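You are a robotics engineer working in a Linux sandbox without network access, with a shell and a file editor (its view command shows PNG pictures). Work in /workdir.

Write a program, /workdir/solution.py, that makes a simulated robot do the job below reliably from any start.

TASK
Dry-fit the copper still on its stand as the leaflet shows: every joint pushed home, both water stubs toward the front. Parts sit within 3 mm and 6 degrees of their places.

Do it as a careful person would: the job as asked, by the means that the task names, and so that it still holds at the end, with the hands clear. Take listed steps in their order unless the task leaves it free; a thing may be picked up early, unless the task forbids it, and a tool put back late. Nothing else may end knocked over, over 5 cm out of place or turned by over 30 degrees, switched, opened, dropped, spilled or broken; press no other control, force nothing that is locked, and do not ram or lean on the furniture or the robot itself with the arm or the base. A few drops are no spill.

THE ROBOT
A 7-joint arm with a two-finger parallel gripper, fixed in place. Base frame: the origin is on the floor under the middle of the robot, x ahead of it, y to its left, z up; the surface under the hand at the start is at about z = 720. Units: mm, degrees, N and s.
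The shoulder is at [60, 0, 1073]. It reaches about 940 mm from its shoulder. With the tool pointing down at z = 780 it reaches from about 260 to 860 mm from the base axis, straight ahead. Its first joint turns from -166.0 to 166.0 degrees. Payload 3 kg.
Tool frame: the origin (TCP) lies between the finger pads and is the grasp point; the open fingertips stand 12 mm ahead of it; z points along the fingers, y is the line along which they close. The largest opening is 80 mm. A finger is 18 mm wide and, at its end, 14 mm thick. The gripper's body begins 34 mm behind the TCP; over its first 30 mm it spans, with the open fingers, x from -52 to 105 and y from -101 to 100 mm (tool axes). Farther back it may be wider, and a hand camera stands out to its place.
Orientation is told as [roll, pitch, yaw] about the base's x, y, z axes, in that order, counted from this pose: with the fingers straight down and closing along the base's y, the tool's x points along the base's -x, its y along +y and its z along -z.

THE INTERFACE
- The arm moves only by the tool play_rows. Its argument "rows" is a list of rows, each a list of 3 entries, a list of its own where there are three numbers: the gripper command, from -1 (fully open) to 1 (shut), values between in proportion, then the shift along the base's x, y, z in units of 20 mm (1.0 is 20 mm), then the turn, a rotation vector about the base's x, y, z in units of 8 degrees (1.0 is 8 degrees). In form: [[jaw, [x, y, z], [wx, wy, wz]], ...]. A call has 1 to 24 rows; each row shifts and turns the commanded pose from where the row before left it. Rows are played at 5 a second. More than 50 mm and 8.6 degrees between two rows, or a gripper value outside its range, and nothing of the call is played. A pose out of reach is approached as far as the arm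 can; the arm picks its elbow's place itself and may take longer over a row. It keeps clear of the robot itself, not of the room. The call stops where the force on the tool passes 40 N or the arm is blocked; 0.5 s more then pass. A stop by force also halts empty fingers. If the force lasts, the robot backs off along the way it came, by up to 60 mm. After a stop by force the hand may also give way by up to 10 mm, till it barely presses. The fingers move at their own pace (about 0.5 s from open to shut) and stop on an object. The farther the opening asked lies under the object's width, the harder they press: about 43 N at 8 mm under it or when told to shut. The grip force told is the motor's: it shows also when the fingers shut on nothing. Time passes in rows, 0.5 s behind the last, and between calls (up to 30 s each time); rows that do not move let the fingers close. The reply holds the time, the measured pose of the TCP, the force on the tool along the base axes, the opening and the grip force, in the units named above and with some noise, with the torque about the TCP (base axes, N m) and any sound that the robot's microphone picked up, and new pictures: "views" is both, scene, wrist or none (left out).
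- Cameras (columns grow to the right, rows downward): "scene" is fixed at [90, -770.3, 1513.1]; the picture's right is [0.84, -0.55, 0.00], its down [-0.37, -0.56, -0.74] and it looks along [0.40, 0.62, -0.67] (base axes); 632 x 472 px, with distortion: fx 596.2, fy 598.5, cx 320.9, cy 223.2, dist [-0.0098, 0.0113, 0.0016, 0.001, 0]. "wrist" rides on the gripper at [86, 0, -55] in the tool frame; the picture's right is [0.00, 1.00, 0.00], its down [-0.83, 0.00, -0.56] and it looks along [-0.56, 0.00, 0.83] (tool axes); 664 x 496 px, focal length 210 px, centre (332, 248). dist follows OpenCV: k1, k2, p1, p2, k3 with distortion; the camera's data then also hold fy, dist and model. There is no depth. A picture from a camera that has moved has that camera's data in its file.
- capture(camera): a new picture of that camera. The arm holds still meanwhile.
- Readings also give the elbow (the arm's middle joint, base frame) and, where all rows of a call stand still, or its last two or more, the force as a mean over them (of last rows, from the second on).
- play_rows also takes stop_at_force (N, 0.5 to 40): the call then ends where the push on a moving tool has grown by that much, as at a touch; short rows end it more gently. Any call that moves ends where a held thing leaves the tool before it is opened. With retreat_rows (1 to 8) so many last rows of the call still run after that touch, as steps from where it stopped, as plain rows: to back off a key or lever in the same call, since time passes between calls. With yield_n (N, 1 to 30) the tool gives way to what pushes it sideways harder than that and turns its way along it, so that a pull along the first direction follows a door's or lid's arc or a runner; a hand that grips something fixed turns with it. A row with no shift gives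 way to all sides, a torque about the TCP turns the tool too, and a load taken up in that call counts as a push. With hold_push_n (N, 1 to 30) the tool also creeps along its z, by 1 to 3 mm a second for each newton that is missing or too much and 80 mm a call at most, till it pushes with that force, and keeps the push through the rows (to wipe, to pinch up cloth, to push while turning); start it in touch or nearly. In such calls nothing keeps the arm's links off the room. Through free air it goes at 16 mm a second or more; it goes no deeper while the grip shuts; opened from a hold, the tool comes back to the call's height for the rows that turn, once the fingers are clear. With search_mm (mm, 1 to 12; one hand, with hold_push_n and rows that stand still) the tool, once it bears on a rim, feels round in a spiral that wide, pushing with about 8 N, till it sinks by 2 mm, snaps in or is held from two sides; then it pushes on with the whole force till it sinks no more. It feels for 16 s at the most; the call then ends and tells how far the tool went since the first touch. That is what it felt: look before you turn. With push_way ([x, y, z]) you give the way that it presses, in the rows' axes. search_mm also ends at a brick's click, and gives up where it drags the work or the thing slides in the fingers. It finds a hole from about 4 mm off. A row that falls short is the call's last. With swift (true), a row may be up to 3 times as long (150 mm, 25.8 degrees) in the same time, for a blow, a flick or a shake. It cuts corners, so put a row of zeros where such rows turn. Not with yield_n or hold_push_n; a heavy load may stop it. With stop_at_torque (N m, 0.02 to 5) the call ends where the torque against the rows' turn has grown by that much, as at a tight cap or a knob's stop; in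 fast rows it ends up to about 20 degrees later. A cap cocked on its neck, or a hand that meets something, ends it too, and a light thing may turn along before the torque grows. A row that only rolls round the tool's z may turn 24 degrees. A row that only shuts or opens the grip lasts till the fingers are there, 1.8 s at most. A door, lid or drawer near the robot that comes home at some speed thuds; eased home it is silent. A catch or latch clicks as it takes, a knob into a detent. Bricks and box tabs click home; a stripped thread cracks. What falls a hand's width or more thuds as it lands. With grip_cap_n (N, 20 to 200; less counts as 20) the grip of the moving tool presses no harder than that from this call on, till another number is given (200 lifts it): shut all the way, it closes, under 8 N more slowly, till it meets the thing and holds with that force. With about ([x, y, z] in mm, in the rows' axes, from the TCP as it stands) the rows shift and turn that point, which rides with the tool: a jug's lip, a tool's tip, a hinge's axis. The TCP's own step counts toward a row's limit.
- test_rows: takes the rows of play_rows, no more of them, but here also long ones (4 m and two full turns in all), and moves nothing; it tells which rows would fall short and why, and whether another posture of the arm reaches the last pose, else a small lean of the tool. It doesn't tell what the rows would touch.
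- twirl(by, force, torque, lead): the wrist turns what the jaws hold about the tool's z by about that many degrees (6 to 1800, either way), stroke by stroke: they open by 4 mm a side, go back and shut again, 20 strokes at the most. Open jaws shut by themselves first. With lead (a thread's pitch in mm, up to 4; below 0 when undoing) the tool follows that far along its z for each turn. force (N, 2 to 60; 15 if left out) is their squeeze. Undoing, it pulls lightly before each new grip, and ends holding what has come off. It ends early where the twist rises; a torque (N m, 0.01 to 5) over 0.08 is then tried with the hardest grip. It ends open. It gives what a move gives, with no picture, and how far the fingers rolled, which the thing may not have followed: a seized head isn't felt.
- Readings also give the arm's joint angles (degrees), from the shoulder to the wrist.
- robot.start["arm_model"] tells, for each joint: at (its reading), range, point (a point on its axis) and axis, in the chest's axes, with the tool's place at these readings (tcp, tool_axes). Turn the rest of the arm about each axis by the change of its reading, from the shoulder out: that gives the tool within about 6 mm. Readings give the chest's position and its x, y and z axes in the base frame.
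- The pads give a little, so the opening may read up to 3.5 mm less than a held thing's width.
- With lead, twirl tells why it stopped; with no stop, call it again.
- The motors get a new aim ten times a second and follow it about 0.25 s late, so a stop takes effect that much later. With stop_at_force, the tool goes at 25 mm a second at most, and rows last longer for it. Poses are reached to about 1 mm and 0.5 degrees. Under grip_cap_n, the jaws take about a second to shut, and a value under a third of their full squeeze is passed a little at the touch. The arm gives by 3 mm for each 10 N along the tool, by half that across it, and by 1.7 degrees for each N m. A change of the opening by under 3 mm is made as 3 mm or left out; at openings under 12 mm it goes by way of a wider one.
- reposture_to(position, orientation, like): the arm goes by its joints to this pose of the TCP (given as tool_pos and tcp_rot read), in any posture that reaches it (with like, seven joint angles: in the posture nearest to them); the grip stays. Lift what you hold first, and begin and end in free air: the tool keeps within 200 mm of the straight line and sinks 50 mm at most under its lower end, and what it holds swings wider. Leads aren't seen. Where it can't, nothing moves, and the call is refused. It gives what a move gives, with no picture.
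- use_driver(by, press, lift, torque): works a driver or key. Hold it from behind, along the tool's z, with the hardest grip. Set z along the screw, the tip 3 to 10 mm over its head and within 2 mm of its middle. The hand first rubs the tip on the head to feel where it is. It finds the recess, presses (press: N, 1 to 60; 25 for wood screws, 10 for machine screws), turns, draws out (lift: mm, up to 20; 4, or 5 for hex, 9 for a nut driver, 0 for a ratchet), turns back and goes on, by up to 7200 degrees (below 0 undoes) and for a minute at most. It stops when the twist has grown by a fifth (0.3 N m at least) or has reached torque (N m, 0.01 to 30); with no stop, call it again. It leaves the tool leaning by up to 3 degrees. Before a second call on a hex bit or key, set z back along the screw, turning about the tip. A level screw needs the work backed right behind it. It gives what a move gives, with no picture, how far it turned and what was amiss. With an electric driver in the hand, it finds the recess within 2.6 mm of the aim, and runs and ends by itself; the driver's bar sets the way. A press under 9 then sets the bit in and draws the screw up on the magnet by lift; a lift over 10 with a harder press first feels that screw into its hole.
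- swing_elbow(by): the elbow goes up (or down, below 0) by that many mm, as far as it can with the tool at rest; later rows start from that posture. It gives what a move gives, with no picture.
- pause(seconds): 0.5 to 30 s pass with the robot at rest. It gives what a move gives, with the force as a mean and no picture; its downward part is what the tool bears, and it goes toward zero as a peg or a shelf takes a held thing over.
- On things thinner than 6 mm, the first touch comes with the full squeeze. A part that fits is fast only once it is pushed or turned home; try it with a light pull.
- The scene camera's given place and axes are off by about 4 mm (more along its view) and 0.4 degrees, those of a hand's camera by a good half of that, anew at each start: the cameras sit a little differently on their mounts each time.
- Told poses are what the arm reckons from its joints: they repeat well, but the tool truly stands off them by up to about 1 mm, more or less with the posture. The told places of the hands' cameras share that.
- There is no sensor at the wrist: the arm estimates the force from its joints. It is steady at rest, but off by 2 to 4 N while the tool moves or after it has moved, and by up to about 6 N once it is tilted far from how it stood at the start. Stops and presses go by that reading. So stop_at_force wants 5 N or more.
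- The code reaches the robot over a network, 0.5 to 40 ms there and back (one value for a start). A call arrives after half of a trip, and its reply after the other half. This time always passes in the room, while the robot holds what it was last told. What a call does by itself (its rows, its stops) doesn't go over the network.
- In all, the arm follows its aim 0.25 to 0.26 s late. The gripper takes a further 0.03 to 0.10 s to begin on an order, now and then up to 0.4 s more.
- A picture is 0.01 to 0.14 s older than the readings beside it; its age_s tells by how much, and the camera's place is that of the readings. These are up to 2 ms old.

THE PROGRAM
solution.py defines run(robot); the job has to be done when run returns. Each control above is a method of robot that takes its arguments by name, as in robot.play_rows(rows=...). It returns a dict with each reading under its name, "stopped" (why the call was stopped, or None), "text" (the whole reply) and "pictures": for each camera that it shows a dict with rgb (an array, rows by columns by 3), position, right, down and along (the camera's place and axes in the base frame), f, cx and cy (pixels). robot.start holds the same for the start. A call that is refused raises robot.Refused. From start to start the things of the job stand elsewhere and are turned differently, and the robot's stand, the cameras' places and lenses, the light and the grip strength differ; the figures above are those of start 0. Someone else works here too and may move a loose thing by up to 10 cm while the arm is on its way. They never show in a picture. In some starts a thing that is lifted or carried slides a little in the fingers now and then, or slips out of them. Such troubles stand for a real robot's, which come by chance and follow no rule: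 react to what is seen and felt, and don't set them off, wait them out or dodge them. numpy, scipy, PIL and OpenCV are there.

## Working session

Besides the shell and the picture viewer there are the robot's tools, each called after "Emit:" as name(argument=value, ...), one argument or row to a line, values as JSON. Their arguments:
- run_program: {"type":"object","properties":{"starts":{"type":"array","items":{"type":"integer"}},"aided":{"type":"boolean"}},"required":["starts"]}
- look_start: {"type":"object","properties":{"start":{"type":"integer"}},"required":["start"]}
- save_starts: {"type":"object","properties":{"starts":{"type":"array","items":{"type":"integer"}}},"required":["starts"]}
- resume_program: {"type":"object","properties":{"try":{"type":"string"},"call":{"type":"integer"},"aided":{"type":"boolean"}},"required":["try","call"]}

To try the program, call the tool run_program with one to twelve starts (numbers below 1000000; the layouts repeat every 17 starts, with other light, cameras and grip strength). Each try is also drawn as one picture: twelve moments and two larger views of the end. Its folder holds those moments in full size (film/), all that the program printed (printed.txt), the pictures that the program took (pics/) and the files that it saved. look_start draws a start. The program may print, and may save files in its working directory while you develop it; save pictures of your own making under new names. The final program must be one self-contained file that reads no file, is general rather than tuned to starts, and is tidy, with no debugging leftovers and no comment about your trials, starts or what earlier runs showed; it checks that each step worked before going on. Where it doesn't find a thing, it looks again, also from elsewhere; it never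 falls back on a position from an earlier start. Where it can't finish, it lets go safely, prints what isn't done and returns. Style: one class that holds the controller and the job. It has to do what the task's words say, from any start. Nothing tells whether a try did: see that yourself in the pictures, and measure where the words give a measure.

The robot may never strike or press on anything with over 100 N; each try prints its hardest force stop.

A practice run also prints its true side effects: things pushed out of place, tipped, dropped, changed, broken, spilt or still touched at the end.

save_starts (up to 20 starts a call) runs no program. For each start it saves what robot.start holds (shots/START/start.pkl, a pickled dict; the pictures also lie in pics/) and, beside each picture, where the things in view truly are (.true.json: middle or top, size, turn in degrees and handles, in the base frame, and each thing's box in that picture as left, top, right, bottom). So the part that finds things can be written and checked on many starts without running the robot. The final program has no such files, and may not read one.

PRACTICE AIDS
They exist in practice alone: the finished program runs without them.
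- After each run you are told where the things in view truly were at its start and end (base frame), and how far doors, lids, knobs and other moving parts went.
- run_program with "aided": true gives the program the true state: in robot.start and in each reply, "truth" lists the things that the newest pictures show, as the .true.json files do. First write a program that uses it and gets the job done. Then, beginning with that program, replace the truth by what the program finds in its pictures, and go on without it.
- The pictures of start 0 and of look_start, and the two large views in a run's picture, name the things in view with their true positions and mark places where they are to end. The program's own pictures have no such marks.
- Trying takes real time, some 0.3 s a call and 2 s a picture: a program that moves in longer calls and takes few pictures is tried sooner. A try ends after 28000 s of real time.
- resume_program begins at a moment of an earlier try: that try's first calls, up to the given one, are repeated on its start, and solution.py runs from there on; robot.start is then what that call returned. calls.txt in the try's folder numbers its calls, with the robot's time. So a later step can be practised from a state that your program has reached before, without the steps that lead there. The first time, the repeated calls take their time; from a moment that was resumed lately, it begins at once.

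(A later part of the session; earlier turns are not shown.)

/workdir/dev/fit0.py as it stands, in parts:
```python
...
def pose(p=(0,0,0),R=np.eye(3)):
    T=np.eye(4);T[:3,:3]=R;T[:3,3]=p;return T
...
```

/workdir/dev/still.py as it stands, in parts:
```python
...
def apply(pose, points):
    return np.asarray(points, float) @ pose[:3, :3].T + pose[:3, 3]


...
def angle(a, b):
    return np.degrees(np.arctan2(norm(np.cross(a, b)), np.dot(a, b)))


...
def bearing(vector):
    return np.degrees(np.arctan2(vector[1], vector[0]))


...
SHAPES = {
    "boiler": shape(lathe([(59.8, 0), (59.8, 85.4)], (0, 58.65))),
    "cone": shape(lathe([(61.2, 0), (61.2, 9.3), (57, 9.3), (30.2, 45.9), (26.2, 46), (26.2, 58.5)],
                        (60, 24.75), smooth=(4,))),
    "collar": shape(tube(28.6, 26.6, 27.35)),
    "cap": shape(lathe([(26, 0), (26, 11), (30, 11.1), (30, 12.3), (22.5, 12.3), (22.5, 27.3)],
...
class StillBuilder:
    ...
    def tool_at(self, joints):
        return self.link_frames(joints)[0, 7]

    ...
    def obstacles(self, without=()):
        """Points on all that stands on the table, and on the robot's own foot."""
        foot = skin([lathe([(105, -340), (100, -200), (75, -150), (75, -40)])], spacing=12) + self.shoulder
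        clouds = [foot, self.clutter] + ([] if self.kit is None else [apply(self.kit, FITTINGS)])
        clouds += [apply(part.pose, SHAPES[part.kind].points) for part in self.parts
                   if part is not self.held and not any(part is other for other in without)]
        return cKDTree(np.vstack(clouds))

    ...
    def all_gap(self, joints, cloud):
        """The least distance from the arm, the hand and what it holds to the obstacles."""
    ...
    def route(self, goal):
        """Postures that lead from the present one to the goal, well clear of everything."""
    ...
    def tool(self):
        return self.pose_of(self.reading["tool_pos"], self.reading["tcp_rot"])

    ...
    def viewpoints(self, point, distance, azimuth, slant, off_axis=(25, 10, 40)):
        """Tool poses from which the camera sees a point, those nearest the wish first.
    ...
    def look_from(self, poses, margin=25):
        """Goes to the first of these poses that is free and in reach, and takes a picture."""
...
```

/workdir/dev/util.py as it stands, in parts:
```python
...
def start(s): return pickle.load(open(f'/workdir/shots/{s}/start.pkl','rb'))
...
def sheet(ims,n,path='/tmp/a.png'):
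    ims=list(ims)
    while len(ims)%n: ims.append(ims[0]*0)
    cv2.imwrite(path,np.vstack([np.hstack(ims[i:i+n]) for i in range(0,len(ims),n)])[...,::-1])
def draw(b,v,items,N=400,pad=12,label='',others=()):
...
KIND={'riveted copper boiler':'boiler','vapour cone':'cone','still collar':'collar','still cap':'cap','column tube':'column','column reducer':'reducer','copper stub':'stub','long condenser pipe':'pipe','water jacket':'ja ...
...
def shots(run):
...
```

View /workdir/dev/leaflet.png

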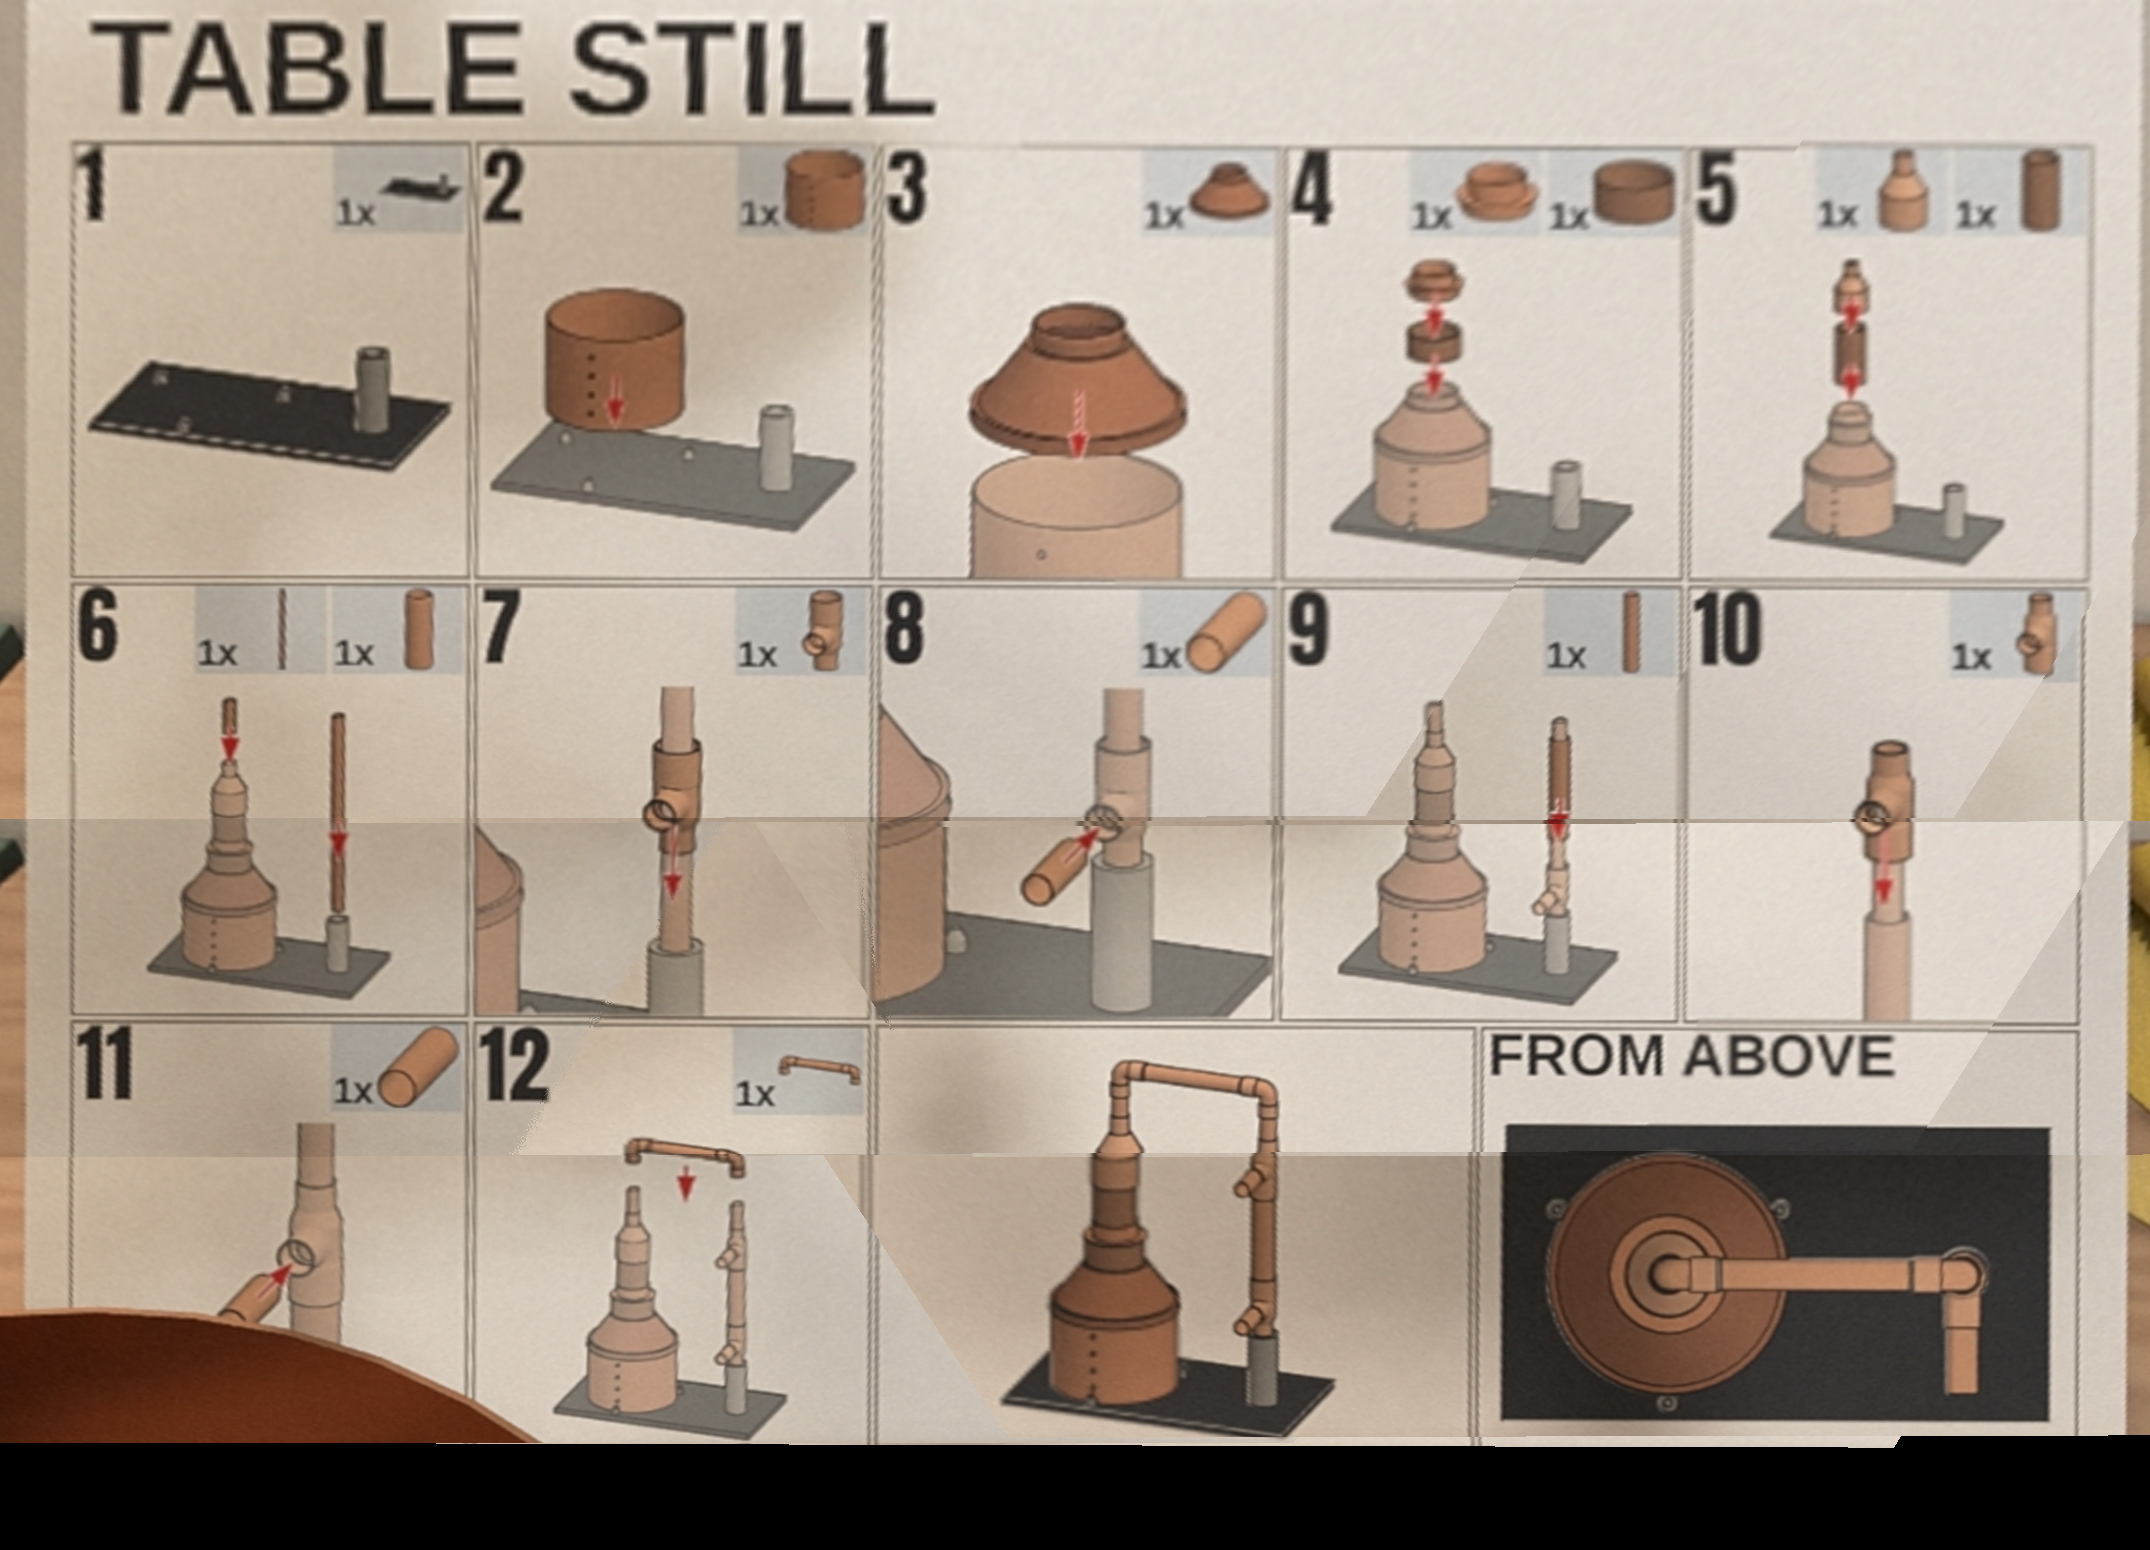

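```bash
cd /workdir; for d in runs/018*; do echo "## $d"; grep -h "plan " $d/log.txt | sed 's/  */ /g; s/ F \[[^]]*\]$//; s/^\[[^]]*\] plan //' | grep -E "tee|stub|jacket|pipe|swan" ; done | cut -c1-100 | head -90
```

```text
## runs/018_start102
riser stub 0.79 [ 0. 0. 38.] [ 0. 0. -1.] 210
condenser pipe 0.74 [ 0. 0. 260.] [ 0. 0. -1.] -15
lower tee 5.07 [-7.61 0. 2.53] [0.95 0. 0.31] 0
lower water stub 2.64 [ 7.61 0. 25.47] [-0.95 0. -0.31] 315
water jacket 2.77 [ 0. 0. 95.] [ 0.91 0. -0.42] 75
upper tee 3.54 [ 6.3 0. 37.93] [-0.79 0. -0.62] 0
upper water stub 2.26 [ 0. 0. 23.] [-1. 0. -0.] 105
swan neck 3.33 [29. 2.93 33.38] [-0.5 -0.37 -0.78] 180
## runs/018_start103
riser stub 0.32 [ 0. 0. 38.] [ 0. 0. -1.] 120
condenser pipe 0.75 [ 0. 0. 260.] [ 0. 0. -1.] -195
lower tee 6.43 [-7.42 0. 2. ] [0.93 0. 0.37] 0
## runs/018_start104
riser stub 0.31 [ 0. 0. 38.] [ 0. 0. -1.] 30
condenser pipe 0.34 [ 0. 0. 260.] [ 0. 0. -1.] -90
lower tee 4.90 [-7.61 0. 2.53] [0.95 0. 0.31] 0
lower tee 3.99 [0. 0. 5.] [0.98 0. 0.17] 0
lower tee 2.45 [7.42 0. 6. ] [-0.93 0. 0.37] 0
lower water stub 2.35 [ 0. 0. 23.] [-1. 0. -0.] 300
water jacket 2.74 [ 0. 0. 95.] [-0.98 0. -0.17] 15
upper tee 3.18 [ 0. 0. 56.] [-0.91 0. -0.42] 0
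upper water stub 2.24 [ 0. 0. 23.] [-1. 0. -0.] 105
swan neck 1.87 [ 4. -2.93 33.38] [-0.5 0.37 -0.78] 0
## runs/018_start105
riser stub 0.79 [ 0. 0. 38.] [ 0. 0. -1.] 150
condenser pipe 0.69 [ 0. 0. 260.] [ 0. 0. -1.] -60
lower tee 6.76 [-7.42 0. 2. ] [0.93 0. 0.37] 0
lower tee 3.93 [-7.61 0. 2.53] [0.95 0. 0.31] 0
lower tee 3.77 [-7.61 0. 2.53] [0.95 0. 0.31] 0
lower water stub 2.80 [ 7.61 0. 25.47] [-0.95 0. -0.31] 315
water jacket 2.48 [ 0. 0. 95.] [ 0.95 0. -0.31] -15
upper tee 4.51 [ 5.66 0. 61.66] [-0.71 0. -0.71] 0
upper water stub 2.30 [ 0. 0. 23.] [-1. 0. -0.] 105
swan neck 1.31 [ 0. 0. 27.1] [-0.5 0. -0.87] 0
## runs/018_start108
riser stub 0.73 [ 0. 0. 38.] [ 0. 0. -1.] 15
condenser pipe 0.38 [ 0. 0. 260.] [ 0. 0. -1.] -15
lower tee 6.72 [-7.42 0. 2. ] [0.93 0. 0.37] 0
lower tee 3.57 [-3.8 0. 3.76] [0.95 0. 0.31] 0
lower water stub 2.80 [ 7.61 0. 25.47] [-0.95 0. -0.31] 315
## runs/018_start109
riser stub 0.30 [ 0. 0. 38.] [ 0. 0. -1.] 60
condenser pipe 0.63 [ 0. 0. 260.] [ 0. 0. -1.] 0
lower tee 6.83 [-7.42 0. 2. ] [0.93 0. 0.37] 0
lower tee 4.20 [-7.61 0. 2.53] [0.95 0. 0.31] 0
lower tee 2.52 [3.8 0. 7.76] [-0.95 0. 0.31] 0
lower water stub 2.48 [ 0. 0. 23.] [-1. 0. -0.] 300
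water jacket 2.63 [ 0. 0. 110.] [ 0.95 0. -0.31] 60
upper tee 3.97 [ 6.3 0. 60.93] [-0.79 0. -0.62] 0
upper water stub 2.31 [ 0. 0. 23.] [-1. 0. -0.] 105
swan neck 0.94 [ 0. 0. 27.1] [ 0. 0. -1.] 180
swan neck 0.41 [ 0. 0. 27.1] [ 0. 0. -1.] 0
## runs/018_start114
riser stub 0.59 [ 0. 0. 38.] [ 0. 0. -1.] 45
condenser pipe 0.40 [ 0. 0. 260.] [ 0. 0. -1.] -15
lower tee 6.46 [-7.61 0. 2.53] [0.95 0. 0.31] 0
lower water stub 3.00 [-7.25 0. 26.38] [ 0.91 0. -0.42] -45
water jacket 2.79 [ 0. 0. 95.] [-0.95 0. -0.31] -15
upper tee 2.52 [ 3.39 0. 35.12] [-0.85 0. -0.53] 0
upper water stub 2.37 [ 0. 0. 23.] [-1. 0. -0.] 105
swan neck 1.41 [ 0. 0. 27.1] [-0.5 0. -0.87] 180
## runs/018_start117
riser stub 0.67 [ 0. 0. 38.] [ 0. 0. -1.] 60
condenser pipe 0.79 [ 0. 0. 260.] [ 0. 0. -1.] -180
lower tee 5.02 [-7.61 0. 2.53] [0.95 0. 0.31] 0
lower tee 4.34 [-7.61 0. 2.53] [0.95 0. 0.31] 0
lower tee 8.60 [4. 0. 5.] [-1. 0. -0.] 195
lower water stub 2.67 [ 7.88 0. 24.39] [-0.98 0. -0.17] 315
water jacket 2.63 [ 0. 0. 110.] [ 0.95 0. -0.31] 15
upper tee 3.26 [-7.25 0. 55.38] [ 0.91 0. -0.42] 0
upper water stub 2.36 [ 0. 0. 23.] [-1. 0. -0.] 105
swan neck 0.83 [-25. 0. 27.1] [ 0. 0. -1.] 180
swan neck 0.87 [-25. 0. 27.1] [ 0. 0. -1.] 180
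swan neck 0.91 [-25. 0. 27.1] [ 0. 0. -1.] 180
swan neck 0.97 [-25. 0. 27.1] [ 0. 0. -1.] 180
swan neck 0.97 [-25. 0. 27.1] [ 0. 0. -1.] 180
swan neck 0.97 [-25. 0. 27.1] [ 0. 0. -1.] 180
swan neck 0.97 [-25. 0. 27.1] [ 0. 0. -1.] 180
```

```bash
cd /workdir; sed 's/  */ /g' runs/018_start104/log.txt | awk -F'[][ ]' '$2>=335 && $2<=470' | cut -c1-210
```

```text
[340 476s 548r v77] measure tee 0.65 [0.04 0.29 0.11] [-0.05 0.03 -0.15] | est-true [ 0.85 -0.8 -1.29] yaw -45.0/-45 tilt 180/179.9 F [ 1. 0. -0.]
[347 484s 554r v77] gripped 25.40 24.60 [-0.1 -0.34 0.05] [ 0.08 -0.1 0.05] F [ 1. -0. 0.]
[351 490s 611r v77] plan lower tee 4.90 [-7.61 0. 2.53] [0.95 0. 0.31] 0 F [ 2. 0. -1.]
[359 519s 627r v79] measure tee 0.67 [ 0.05 0.6 -0.2 ] [-0.1 0.09 0.8 ] | est-true [-0.36 -0.88 -1.21] yaw -105.0/-104 tilt 180/179.9 F [0. 1. 3.]
[363 525s 632r v79] gripped 24.40 24.60 [-0.04 -0.12 -0.11] [ 0.08 -0.14 0.13] F [-1. -1. 1.]
[364 525s 633r v80] held tee 0.58 0.66 [-3.29 -0.19 2.37] [-0.01 12.75 0.27] all [0.63 0.63 0.63 0.64 0.63 0.66] F [-1. -1. 1.]
[364 525s 633r v80] SLID [-4.61 -0.22 3.61] [-0.01 12.75 0.27] F [-1. -1. 1.]
[373 537s 647r v82] measure pipe 0.54 [-0. 0. -0.14] [-0.15 0.06 0. ] | est-true [ 0.65 0.21 -1.69] yaw -135.0/-45 tilt 0/0.3 F [-2. 0. 1.]
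[373 537s 647r v82] held tee 0.67 0.69 [-0.09 0.04 -0.28] [-0.03 12.03 -0.18] all [0.67 0.66 0.65 0.65 0.64 0.69] F [-2. 0. 1.]
[373 537s 647r v82] SETBACK the tee has to be gripped anew F [-2. 0. 1.]
[381 553s 664r v83] held tee 0.63 0.73 [-0.03 0.19 -0.4 ] [-0.12 12.65 0.18] all [0.66 0.66 0.65 0.66 0.62 0.73] F [-1. -1. 0.]
[381 553s 664r v83] SLID [-1.95 0.17 0.15] [-0.12 12.65 0.18] F [-1. -1. 0.]
[388 563s 674r v83] === checkpoint 8 F [ 0. 1. -0.]
[388 563s 689r v83] plan lower tee 3.99 [0. 0. 5.] [0.98 0. 0.17] 0 F [ 0. 1. -0.]
[394 584s 701r v85] measure tee 0.10 [-6.63 8.02 -0.34] [ 0.09 -0.04 23.09] | est-true [ 12.76 -14.7 10.32] yaw -155.0/-127 tilt 91/179.9 F [-3. -2. -0.]
[394 584s 701r v85] SETBACK a part is no longer where it was F [-3. -2. -0.]
[426 618s 734r v94] stock: gone ['tee'] found [('tee', np.float64(1.74))] F [ 0. -1. 0.]
[426 618s 734r v94] found tee 1.74 [ 80.13 623.04 743.34] [ 0.42 -0.91 0. ] | est-true [-1.38 -0.17 -1.2 ] yaw -155.0/-155 tilt 91/89.9 F [ 0. -1. 0.]
[426 618s 734r v94] missing [] F [ 0. -1. 0.]
[426 618s 734r v94] === checkpoint 8 F [ 0. -1. 0.]
[426 618s 757r v94] plan lower tee 2.45 [7.42 0. 6. ] [-0.93 0. 0.37] 0 F [ 0. -1. 0.]
[432 639s 768r v96] measure tee 0.66 [ 0.44 -0.44 -0.17] [ 1.08 -2.39 0.41] | est-true [-0.7 -0.56 -1.69] yaw -155.0/-155 tilt 91/89.8 F [ 0. -1. -1.]
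[436 644s 773r v96] gripped 24.50 24.60 [0.39 0.16 0.61] [-0.12 0.12 0.08] F [-0. -2. -0.]
[437 644s 774r v97] held tee 0.49 0.51 [-0.12 0.35 -0.28] [ 0.41 -0.45 -0.21] all [0.5 0.5 0.51 0.5 0.49 0.51] F [-0. -2. -0.]
[445 658s 792r v99] measure pipe 0.65 [ 0. -0. 0.19] [0.11 0.03 0. ] | est-true [ 0.72 -0.05 -1.5 ] yaw -135.0/-45 tilt 0/0.2 F [-0. 2. 0.]
[445 658s 792r v99] held tee 0.57 0.58 [ 0.5 -0.04 -0.66] [ 0.22 -1.13 0. ] all [0.57 0.57 0.57 0.13 0.57 0.58] F [-0. 2. 0.]
[447 661s 796r v99] enter 233.80 [0. 0. 0.] 228.78 [0.17 0.01] F [0. 0. 1.]
[450 674s 825r v99] push 12 -0.32 True F [-0. -1. 2.]
[457 681s 832r v101] measure pipe 0.00 [-0. -0. 0.01] [ 0.16 -0.14 -0. ] | est-true [ 1.38 -0.43 -1.49] yaw -135.0/-45 tilt 0/0.0 F [-0. 2. 2.]
[457 681s 832r v101] inspect lower tee [0.7 0.69 0.66 0.63] [-2.69 -1.33 -1.08] [ 1.47 -2.47 -0.31] | est-true [ 0.01 -0.87 -1.87] yaw -136.0/-135 tilt 177/177.3 F [-0. 2. 2.]
[457 681s 832r v101] === checkpoint 9 F [-0. 2. 2.]
[457 681s 897r v101] plan lower water stub 2.35 [ 0. 0. 23.] [-1. 0. -0.] 300 F [-0. 2. 2.]
[463 720s 920r v103] measure stub 0.63 [-0.21 -0.03 0.33] [-0. -0. 0.] | est-true [ 0.11 -1.19 -1.32] yaw -45.0/50 tilt 90/90.0 F [ 1. 0. -1.]
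[467 726s 923r v103] gripped 14.50 15.80 [ 0.19 -0.01 -0.08] [-0.21 0.07 0.01] F [-0. -1. 0.]
[468 726s 924r v104] held stub 0.53 0.67 [ 0.3 -0.12 0.03] [-0.02 1.14 -0.18] all [0.67 0.67 0.67 0.16 0.67 0.67] F [-0. -1. 0.]
```

```bash
cd /workdir; cat > /tmp/t1.py <<'E'
import sys; sys.path.insert(0,'/workdir/dev')
from util import *
for run,idx in (('018_start104',range(79,84)),('018_start117',range(79,83)),('018_start109',range(79,83)),('018_start105',range(82,86)),('018_start108',range(77,81)),('018_start103',range(82,85)),('018_start102',range(83,88))):
    b,at,S=shots(run)
    for i in idx:
        v=at(i)
        if not b.held or b.held.kind!='tee': continue
        P=v.tool@b.held.in_hand
        T=[t for t in S[i]['truth'] if t['name']=='jacket tee']
        c=apply(P,(7,0,29))
        t=min(T,key=lambda t:norm(c-t['centre'])) if T else None
        print(run,i,S[i]['call'],'est tilt %.1f'%angle(P[:3,2],Z),'true',t and (t['tilt'],t['yaw'],np.round(c-t['centre'],1)),'w',S[i]['reading']['width'])
E
python3 /tmp/t1.py
```

```text
018_start104 79 364 est tilt 179.7 true (180, -105.0, array([-0.3, -0.7, -1.4])) w 24.4
018_start104 80 370 est tilt 167.4 true (180, -136.0, array([ 2.2,  7.5, -5.9])) w 24.4
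018_start104 81 372 est tilt 167.5 true (180, -136.0, array([ 2.5,  6.9, -5.6])) w 24.4
018_start104 82 381 est tilt 179.9 true (167, -151.0, array([ 3.3,  5.5, -7. ])) w 24.4
018_start117 79 362 est tilt 179.7 true (180, 1.0, array([-0.1,  0.9, -0.9])) w 24.2
018_start117 80 367 est tilt 167.9 true (180, 46.0, array([-6. ,  3.3, -4.4])) w 24.2
018_start117 81 369 est tilt 167.9 true (180, 46.0, array([-6. ,  3.5, -3.5])) w 24.2
018_start117 82 374 est tilt 179.9 true (152, 48.0, array([-10.8,   5.5,  -9.6])) w 24.2
018_start109 79 345 est tilt 179.9 true (180, -85.0, array([ 0.5, -1.2, -0.7])) w 24.2
018_start109 80 351 est tilt 170.6 true (180, -135.0, array([ 2.6,  3.8, -4.2])) w 24.2
018_start109 81 353 est tilt 170.6 true (180, -135.0, array([ 2.8,  3.8, -4.6])) w 24.2
018_start109 82 358 est tilt 179.7 true (157, -1.0, array([-8.4, -3. , -7.8])) w 24.2
018_start105 82 366 est tilt 179.9 true (180, -90.0, array([-0.3, -0. , -1. ])) w 24.3
018_start105 83 371 est tilt 172.9 true (180, 180.0, array([ 0.9,  3.6, -2.6])) w 24.3
018_start105 84 373 est tilt 172.9 true (180, 180.0, array([ 1.2,  4. , -2.2])) w 24.3
018_start105 85 378 est tilt 179.9 true (173, -165.0, array([-0.4,  3.4, -2.7])) w 24.3
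018_start108 77 369 est tilt 179.8 true (180, -90.0, array([-0.5, -0.2, -0.9])) w 24.2
018_start108 78 374 est tilt 173.9 true (180, 179.0, array([ 0.9,  4.2, -1.2])) w 24.2
018_start108 79 376 est tilt 173.7 true (180, 179.0, array([ 1.3,  3.2, -2.1])) w 24.2
018_start108 80 381 est tilt 179.7 true (175, -136.0, array([-1.4,  3. , -1.9])) w 24.2
018_start103 84 391 est tilt 179.7 true (180, -105.0, array([ 0.4, -0.9, -0.5])) w 24.6
018_start102 84 386 est tilt 179.8 true (179, -155.0, array([ 0.3,  0.6, -0.6])) w 24.6
018_start102 85 392 est tilt 179.9 true (179, 164.0, array([ 0.1,  0. , -0.8])) w 24.6
018_start102 86 394 est tilt 179.9 true (179, 164.0, array([ 0.3, -0.2, -0.4])) w 24.6
```

```bash
cd /workdir; cat > /tmp/t1.py <<'E'
import sys; sys.path.insert(0,'/workdir/dev')
from util import *
ims=[]
for run,i in (('018_start104',79),('018_start117',79),('018_start105',82)):
    b,at,S=shots(run)
    v=at(i); P0=b.held.in_hand.copy(); v1=at(i+1); P1=b.held.in_hand
    r=lambda v:Record(**vars(v)|dict(tool=np.eye(4),held=[]))
    for vv,P in ((v,P0),(v,P1),(v1,P0)):
        ims.append(draw(b,r(vv),[(SHAPES['tee'],P)],N=480,pad=40))
sheet(ims,3)
E
python3 /tmp/t1.py
```

```text
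(no output)
```

View /tmp/a.png

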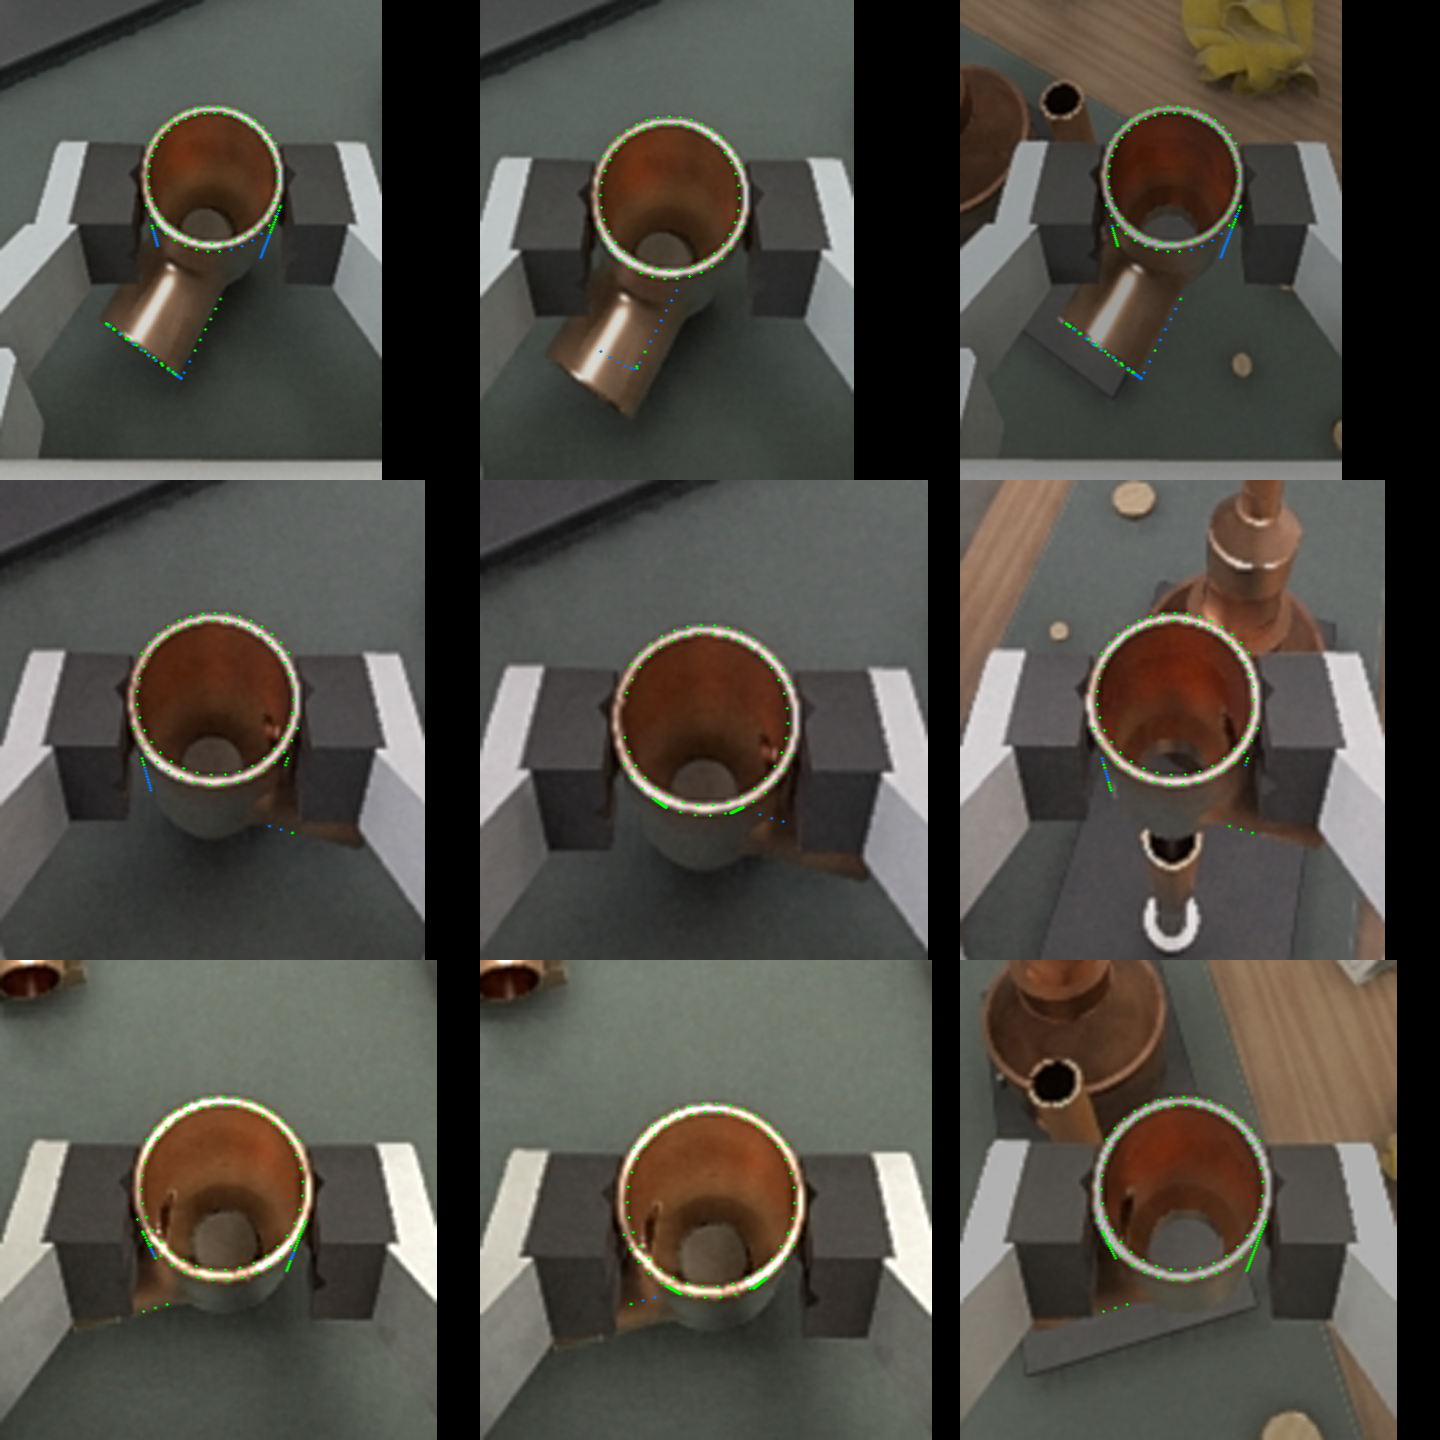

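```bash
cd /workdir; cat > /tmp/t2.py <<'E'
import sys; sys.path.insert(0,'/workdir/dev')
from util import *
for run in sorted(glob.glob('/workdir/runs/018*')):
    run=run.split('/')[-1]
    b,at,S=shots(run); ep=None; out=[]
    for i in range(len(S)):
        st=pickle.loads(S[i]['state'])
        if not st['held']: ep=None; continue
        v=at(i); k=b.held.kind
        T=[t for t in S[i]['truth'] if KIND.get(t['name'])==k]
        if not T: continue
        P=v.tool@b.held.in_hand; L=SHAPES[k].points
        c=apply(P,(L.min(0)+L.max(0))/2)
        t=min(T,key=lambda t:norm(c-t['centre']))
        loc=apply(inv(v.tool),np.array(t['centre'])+(0,0,-1))
        if ep is None: ep=(i,loc)
        d=loc-ep[1]
        if norm(d)>2.2: out.append(f"  {k} v{ep[0]}->{i} d{np.round(d,1)} down{np.round(-v.tool[2,:3],1)} tilt {t['tilt']}/{angle(P[:3,2],Z):.0f}")
    print(run,*out,sep='\n')
E
python3 /tmp/t2.py
```

```text
018_start102
018_start103
018_start104
018_start105
018_start108
  column v49->50 d[ 2.   0.8 -1. ] down[ 0.9 -0.   0.4] tilt 179/0
  column v49->51 d[ 2.1  1.4 -1.2] down[ 0.9 -0.   0.4] tilt 179/0
018_start109
  boiler v21->23 d[ 2.2 -0.2  0.7] down[0. 0. 1.] tilt 0/0
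018_start114
018_start117
  tee v125->126 d[ 2.3  0.5 -0.3] down[ 0.9 -0.   0.4] tilt 2/2
```

```bash
cd /workdir; sed 's/  */ /g' runs/018_start103/log.txt | awk -F'[][ ]' '($2>=365 && $2<=452) || $2=="STOP"' | cut -c1-210; sed -n '385,397p' runs/018_start103/calls.txt | cut -c1-200
```

```text
[370 514s 556r v82] measure tee 0.72 [-0.14 0.46 0.15] [-0.02 -0.02 -0.25] | est-true [1.02 0.35 0.08] yaw -45.0/-45 tilt 180/179.9 F [1. 0. 1.]
[374 519s 559r v82] gripped 25.70 24.60 [ 0.36 0.05 -0.32] [0.17 0.07 0.2 ] F [-1. -1. 3.]
[378 525s 606r v82] plan lower tee 6.43 [-7.42 0. 2. ] [0.93 0. 0.37] 0 F [ 2. -0. 1.]
[386 552s 621r v84] measure tee 0.73 [ 0.14 -0.7 -0.49] [-0.03 0.02 -0.03] | est-true [ 0.29 -1.15 -0.32] yaw -105.0/-105 tilt 180/179.8 F [ 0. -2. 3.]
[390 558s 627r v84] gripped 24.60 24.60 [ 0.12 -0.24 0.16] [-0.06 -0.16 -0.01] F [ 1. -2. 3.]
[391 558s 628r v85] held tee 0.70 0.74 [-0.9 -0.16 0.37] [ 0.16 -0.74 0.28] all [0.74 0.74 0.74 0.74 0.74 0.71] F [ 1. -2. 3.]
 STOP 394 the held thing left the tool; the commanded pose is now the measured one
[394 564s 635r v85] SETBACK the held thing left the tool; the commanded pose is now the measured one F [ 1. -1. 3.]
[425 597s 667r v94] stock: gone ['tee'] found [('tee', np.float64(1.53))] F [ 0. 2. -0.]
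[451 634s 703r v100] found tee 1.68 [627.51 361.43 744.03] [-0.98 -0.21 -0. ] | est-true [ 0.68 -1.02 0.05] yaw -79.0/-78 tilt 92/90.1 F [-1. -1. 1.]
[451 634s 703r v100] missing [] F [-1. -1. 1.]
[451 634s 703r v100] === checkpoint 8 F [-1. -1. 1.]
[451 634s 784r v100] SETBACK no way to bring the tee to its seat F [-1. -1. 1.]
385 551.0 s capture
386 552.1 s play_rows
387 553.5 s play_rows
388 555.4 s play_rows
389 556.3 s play_rows
390 557.7 s play_rows
391 557.7 s capture
392 559.3 s play_rows
393 562.3 s play_rows
394 563.9 s reposture_to
395 564.8 s play_rows
396 566.4 s play_rows
397 567.9 s play_rows
```

```bash
cd /workdir; sed 's/  */ /g' runs/018_start105/log.txt | awk -F'[][ ]' '($2>=600 && $2<=700) || $2=="STOP"' | cut -c1-190; sed -n '640,662p' runs/018_start105/calls.txt | cut -c1-200 | tr '\n' ';'; ls runs/018_start105 runs/018_start105/film; cat runs/018_start105/printed.txt | cut -c1-300 | head -20
```

```text
[601 948s 1157r v125] gripped 15.50 15.60 [-0.39 -0.09 0.46] [0.34 0.19 0.28] F [-0. -2. 1.]
[602 948s 1157r v126] held swan neck 0.66 0.74 [-0.4 0.04 -2.57] [-0.1 -0.25 0.49] all [0.74 0.74 0.74 0.74 0.74 0.74] F [-0. -2. 1.]
[602 948s 1157r v126] SLID [-0.3 0.12 -2.5 ] [-0.1 -0.25 0.49] F [-0. -2. 1.]
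[611 962s 1171r v128] measure stub 0.00 [0. 0. 0.] [0. 0. 0.] | est-true [ 0.52 -0.01 -0.02] yaw 130.0/74 tilt 0/0.1 F [-0. -0. 0.]
[611 962s 1171r v128] measure pipe 0.86 [ 0. 0. -0.19] [ 0.02 -0.03 0. ] | est-true [ 0.08 -0.1 -0.71] yaw -150.0/-90 tilt 0/0.0 F [-0. -0. 0.]
[611 962s 1171r v128] held swan neck 0.74 0.75 [-0.03 -0.14 0.2 ] [ 0.21 0.33 -0.2 ] all [0.75 0.75 0.74 0.74 0.75 0.74] F [-0. -0. 0.]
[613 966s 1175r v128] enter 13 [ 0.11 -0.18 0. ] 9.59 [ 0.27 -0.13] F [-1. 1. 3.]
[618 972s 1190r v128] levelled [0. 0.] [ 0.53 -0.35 4.7 ] [ 0.82 -0.25 0.2 ] True F [-1. 0. -0.]
[623 978s 1203r v128] levelled [-0.5 0.87] [-0.12 -0.65 4.3 ] [ 1.92 -0.16 -0.15] True F [-1. -0. -1.]
[628 985s 1217r v128] levelled [-0.5 -0.87] [-0.62 0.76 0.3 ] [ 0.42 -0.16 0.15] False F [-1. -0. 3.]
[630 988s 1227r v128] push 12 0.10 True F [-1. 1. 1.]
[637 995s 1233r v130] measure stub 0.40 [-0.56 1.77 0.93] [ 0. -0.02 -0. ] | est-true [-0.05 1.76 0.91] yaw 130.0/74 tilt 0/0.1 F [-2. -0. 0.]
[637 995s 1233r v130] measure pipe 0.55 [ 0. -0. 0.33] [-0.06 -0.2 0. ] | est-true [-0.41 0.03 -0.38] yaw -150.0/-90 tilt 0/0.2 F [-2. -0. 0.]
[637 995s 1233r v130] inspect swan neck [0.71 0.69 0.53 0.64] [ 0.59 -1.7 -1.9 ] [ 0.35 -0.08 -0.03] | est-true [ 0.56 -0.03 0.06] yaw -90.0/-90 tilt 0/0.4 F [-2. -0. 0.]
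[637 995s 1233r v130] === checkpoint 14 F [-2. -0. 0.]
 STOP 657 the force on the tool passed its limit at 65 N (the readings are from after the stop); the commanded pose is now the measured one
[657 1030s 1262r v133] SETBACK the force on the tool passed its limit at 65 N (the readings are from after the stop); the commanded pose is now the measured one F [-1. 0. -1.]
[692 1070s 1299r v142] stock: gone [] found [] F [-1. -2. 0.]
[692 1070s 1299r v142] missing [] F [-1. -2. 0.]
[692 1070s 1299r v142] === checkpoint 14 F [-1. -2. 0.]
640 1002.1 s reposture_to;641 1003.5 s play_rows;642 1004.2 s play_rows;643 1004.2 s capture;644 1008.4 s play_rows;645 1009.1 s play_rows;646 1009.1 s capture;647 1011.8 s play_rows;648 1012.5 s play_rows;649 1012.6 s capture;650 1016.6 s play_rows;651 1018.8 s play_rows;652 1021.0 s play_rows;653 1024.1 s play_rows;654 1025.1 s play_rows;655 1025.9 s play_rows;656 1026.7 s play_rows;657 1030.3 s reposture_to;658 1031.3 s play_rows;659 1033.4 s reposture_to;660 1034.8 s reposture_to;661 1037.8 s play_rows;662 1039.3 s reposture_to;runs/018_start105:
calls.txt
film
film.png
log.txt
pics
printed.txt
shots.pkl
solution.py
state0.pkl
state1.pkl
state10.pkl
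state11.pkl
state12.pkl
state13.pkl
state14.pkl
state15.pkl
state2.pkl
state3.pkl
state4.pkl
state5.pkl
state6.pkl
state7.pkl
state8.pkl
state9.pkl

runs/018_start105/film:
00_0s.png
01_42s.png
02_78s.png
03_132s.png
04_183s.png
05_257s.png
06_358s.png
07_492s.png
08_660s.png
09_837s.png
10_980s.png
11_1096s.png
The hand could not be cleared: no place to look from
The still is dry-fitted.
fitted 14 t 1096.0 real 1329 pics 146
```

```bash
cd /workdir; cat > /tmp/t3.py <<'E'
import sys; sys.path.insert(0,'/workdir/dev')
from util import *
b,at,S=shots('018_start105')
for i in (130,131,132,133): print(i,S[i]['call'],S[i]['reading']['joint angles'],S[i]['reading']['tool_pos'],S[i]['reading']['tcp_rot'])
at(132)
class Stop(Exception): pass
def travel(goal):
    print('goal',goal, apply(inv(b.kit),b.tool_at(goal)[:3,3]))
    p=b.route(goal); print(len(p)); cloud=b.obstacles()
    for j in p[::8]: print(np.round(j),np.round(apply(inv(b.kit),b.tool_at(j)[:3,3])),round(b.all_gap(j,cloud)))
    raise Stop
b.travel=travel
back=bearing(b.kit[:3,1])
try: b.look_from(b.viewpoints(apply(b.kit,(95,-25,120)),160,back-10,55))
except Stop: pass
E
python3 /tmp/t3.py; ls runs/018_start105/pics | tail -30 | tr '\n' ' '
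```

```text
130 643 [-29.6, -3.2, -3.9, 149.2, 58.2, 55.7, -137.3] [451.2, -134.7, 928.3] [0.2, -45.0, 59.9]
131 646 [-35.6, -30.8, 11.1, 153.1, 43.2, 52.0, -91.3] [453.4, -109.8, 1068.5] [-0.3, -30.1, 40.0]
132 649 [-43.5, -46.4, 35.2, 163.6, 49.1, 33.9, -37.0] [446.0, -86.7, 1069.0] [0.0, -30.1, -9.9]
133 667 [48.1, 5.2, 4.0, 111.2, 0.6, 65.4, 31.8] [410.4, 453.4, 1074.1] [-0.1, 2.0, 20.1]
goal [ -43.3   -31.76   38.58  164.95 -143.24    0.59 -188.7 ] [  48.54 -108.48  213.  ]
156
[-42. -48.  34. 164.  48.  34. -36.] [ 89. -56. 345.] 31
[-34. -59.  26. 165.  39.  39. -29.] [ 65. -76. 406.] 35
[-29. -66.  21. 166.  28.  40. -28.] [ 59. -95. 444.] 35
[-30. -66.  21. 166.  16.  36. -40.] [ 78. -94. 458.] 35
[-31. -66.  21. 166.   4.  31. -51.] [ 91. -92. 475.] 35
[-32. -66.  22. 165.  -8.  27. -62.] [ 97. -88. 492.] 35
[-33. -66.  22. 165. -20.  23. -73.] [ 96. -82. 507.] 35
[-34. -66.  22. 165. -31.  19. -85.] [ 91. -75. 518.] 35
[-35. -66.  23. 165. -43.  15. -96.] [ 81. -69. 523.] 35
[ -36.  -66.   23.  165.  -55.   11. -107.] [ 69. -63. 521.] 35
[ -37.  -66.   23.  164.  -67.    7. -118.] [ 56. -59. 513.] 35
[ -38.  -65.   24.  164.  -79.    3. -129.] [ 46. -58. 498.] 35
[ -40.  -65.   24.  164.  -91.   -1. -141.] [ 38. -61. 478.] 35
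[ -41.  -65.   24.  164. -103.   -6. -152.] [ 35. -69. 455.] 35
[ -42.  -65.   25.  164. -115.  -10. -163.] [ 38. -82. 430.] 35
[ -43.  -65.   25.  164. -127.  -14. -174.] [  46. -100.  405.] 35
[ -44.  -65.   25.  163. -139.  -18. -185.] [  61. -125.  384.] 35
[ -44.  -59.   28.  164. -145.  -16. -191.] [  72. -128.  349.] 35
[ -44.  -48.   32.  164. -144.   -9. -190.] [  69. -113.  292.] 35
[ -43.  -36.   37.  165. -143.   -2. -189.] [  56. -108.  234.] 35
702_wrist.json 702_wrist.png 705_wrist.json 705_wrist.png 731_wrist.json 731_wrist.png 734_wrist.json 734_wrist.png 737_wrist.json 737_wrist.png 741_wrist.json 741_wrist.png 744_wrist.json 744_wrist.png 747_wrist.json 747_wrist.png 750_wrist.json 750_wrist.png 753_wrist.json 753_wrist.png 756_wrist.json 756_wrist.png 762_wrist.json 762_wrist.png 768_wrist.json 768_wrist.png 771_wrist.json 771_wrist.png 774_wrist.json 774_wrist.png 
```

```bash
cd /workdir; python3 - <<'E'
import glob,numpy as np,pickle
for d in sorted(glob.glob('runs/018*')):
    L=[l.split() for l in open(d+'/calls.txt') if l[0].isdigit()]
    r=[(int(b[0]),round(float(b[1])-float(a[1]),1)) for a,b in zip(L,L[1:]) if b[3]=='reposture_to']
    x=np.array([t for _,t in r])
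    print(d[-3:],len(r),'med',np.median(x),[ (c,t) for c,t in r if t>2.6])
st=pickle.load(open('shots/0/start.pkl','rb'));print(st['arm_model']['range'])
E
cat > /tmp/t4.py <<'E'
import sys; sys.path.insert(0,'/workdir/dev')
from util import *
b,at,S=shots('018_start117')
at(136); print(b.joints, apply(inv(b.kit),b.tool[:3,3]), b.kit[:3,:3].T@b.tool[:3,2], b.reading['width'], [ (p.kind,apply(inv(b.kit),p.pose[:3,3])) for p in b.parts if not p.placed])
calls,state=pickle.load(open('/workdir/runs/018_start117/state13.pkl','rb')); print(calls)
E
python3 /tmp/t4.py; sed 's/  */ /g' runs/018_start117/log.txt | awk -F'[][ ]' '($2>=650 && $2<=700) || $2=="STOP"' | cut -c1-150 | head -20
```

```text
102 44 med 1.7 [(2, 3.9), (187, 4.2), (354, 22.1), (685, 4.6)]
103 67 med 1.6 []
104 37 med 1.6 [(333, 18.0), (389, 15.8)]
105 69 med 1.7 [(2, 4.1), (383, 15.7), (586, 3.3), (657, 3.6)]
108 49 med 1.7 [(204, 3.9)]
109 40 med 1.6 [(318, 17.0), (363, 15.2)]
114 53 med 1.6 [(395, 8.7), (616, 4.8)]
117 49 med 1.7 [(333, 18.5)]
[[-164.0, 164.0], [-99.0, 99.0], [-164.0, 164.0], [6.0, 174.0], [-164.0, 164.0], [-33.0, 179.0], [-209.0, 119.0]]
[  1.5  38.7   4.9  92.9  49.5 104.5 -54.3] [152.81 -35.04 223.46] [-0.96  0.02 -0.27] 37.8 [('swan neck', array([ 111.68, -140.11,    0.2 ]))]
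682
[654 1069s 1400r v135] measure tee 0.56 [-0.04 -0.84 0.17] [-0.49 0.49 0.92] | est-true [-0.99 0.21 -0.45] yaw -134.0/-134 tilt 0/1.0 F [-1. -3. -3.]
[654 1069s 1400r v135] held stub 0.66 0.74 [ 1.34 -0.05 -0.46] [0.02 0.43 0.19] all [0.74 0.74 0.74 0.74 0.74 0.74] F [-1. -3. -3.]
[654 1069s 1400r v135] SLID [ 1.34 0.02 -0.64] [0.02 0.43 0.19] F [-1. -3. -3.]
[657 1077s 1414r v135] plug 0 -4.55 8.79 True F [-2. -4. -2.]
[659 1080s 1423r v135] pushed -4.86 True F [-3. -3. -2.]
[669 1092s 1442r v137] measure tee 0.60 [ 0.44 -0.49 -0.3 ] [-0.08 -0. -3.04] | est-true [-0.79 1.03 -0.75] yaw -135.0/-137 tilt 0/1.0 F [-2. -3. -3.]
[669 1092s 1442r v137] inspect upper water stub [0.59 0.57 0.38 0.35] [ 0.38 -1.14 0.51] [-73.11 -75.49 -2.64] | est-true [-0.5 0.52 0.07] yaw -36.0/-
[669 1092s 1442r v137] === checkpoint 13 F [-2. -3. -3.]
[669 1092s 1442r v137] plan swan neck 0.83 [-25. 0. 27.1] [ 0. 0. -1.] 180 F [-2. -3. -3.]
[669 1092s 1446r v137] SETBACK no clear way for the arm F [-2. -3. -3.]
[672 1100s 1450r v137] === checkpoint 13 F [-2. -2. -3.]
[672 1100s 1450r v137] plan swan neck 0.87 [-25. 0. 27.1] [ 0. 0. -1.] 180 F [-2. -2. -3.]
[672 1100s 1454r v137] SETBACK no clear way for the arm F [-2. -2. -3.]
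[675 1109s 1458r v137] === checkpoint 13 F [-2. -2. -3.]
[675 1109s 1459r v137] plan swan neck 0.91 [-25. 0. 27.1] [ 0. 0. -1.] 180 F [-2. -2. -3.]
[675 1109s 1463r v137] SETBACK no clear way for the arm F [-2. -2. -3.]
[678 1118s 1467r v137] === checkpoint 13 F [-1. -1. -3.]
[678 1118s 1467r v137] plan swan neck 0.97 [-25. 0. 27.1] [ 0. 0. -1.] 180 F [-1. -1. -3.]
[678 1118s 1472r v137] SETBACK no clear way for the arm F [-1. -1. -3.]
[679 1124s 1474r v137] === checkpoint 13 F [-1. -1. -3.]
```

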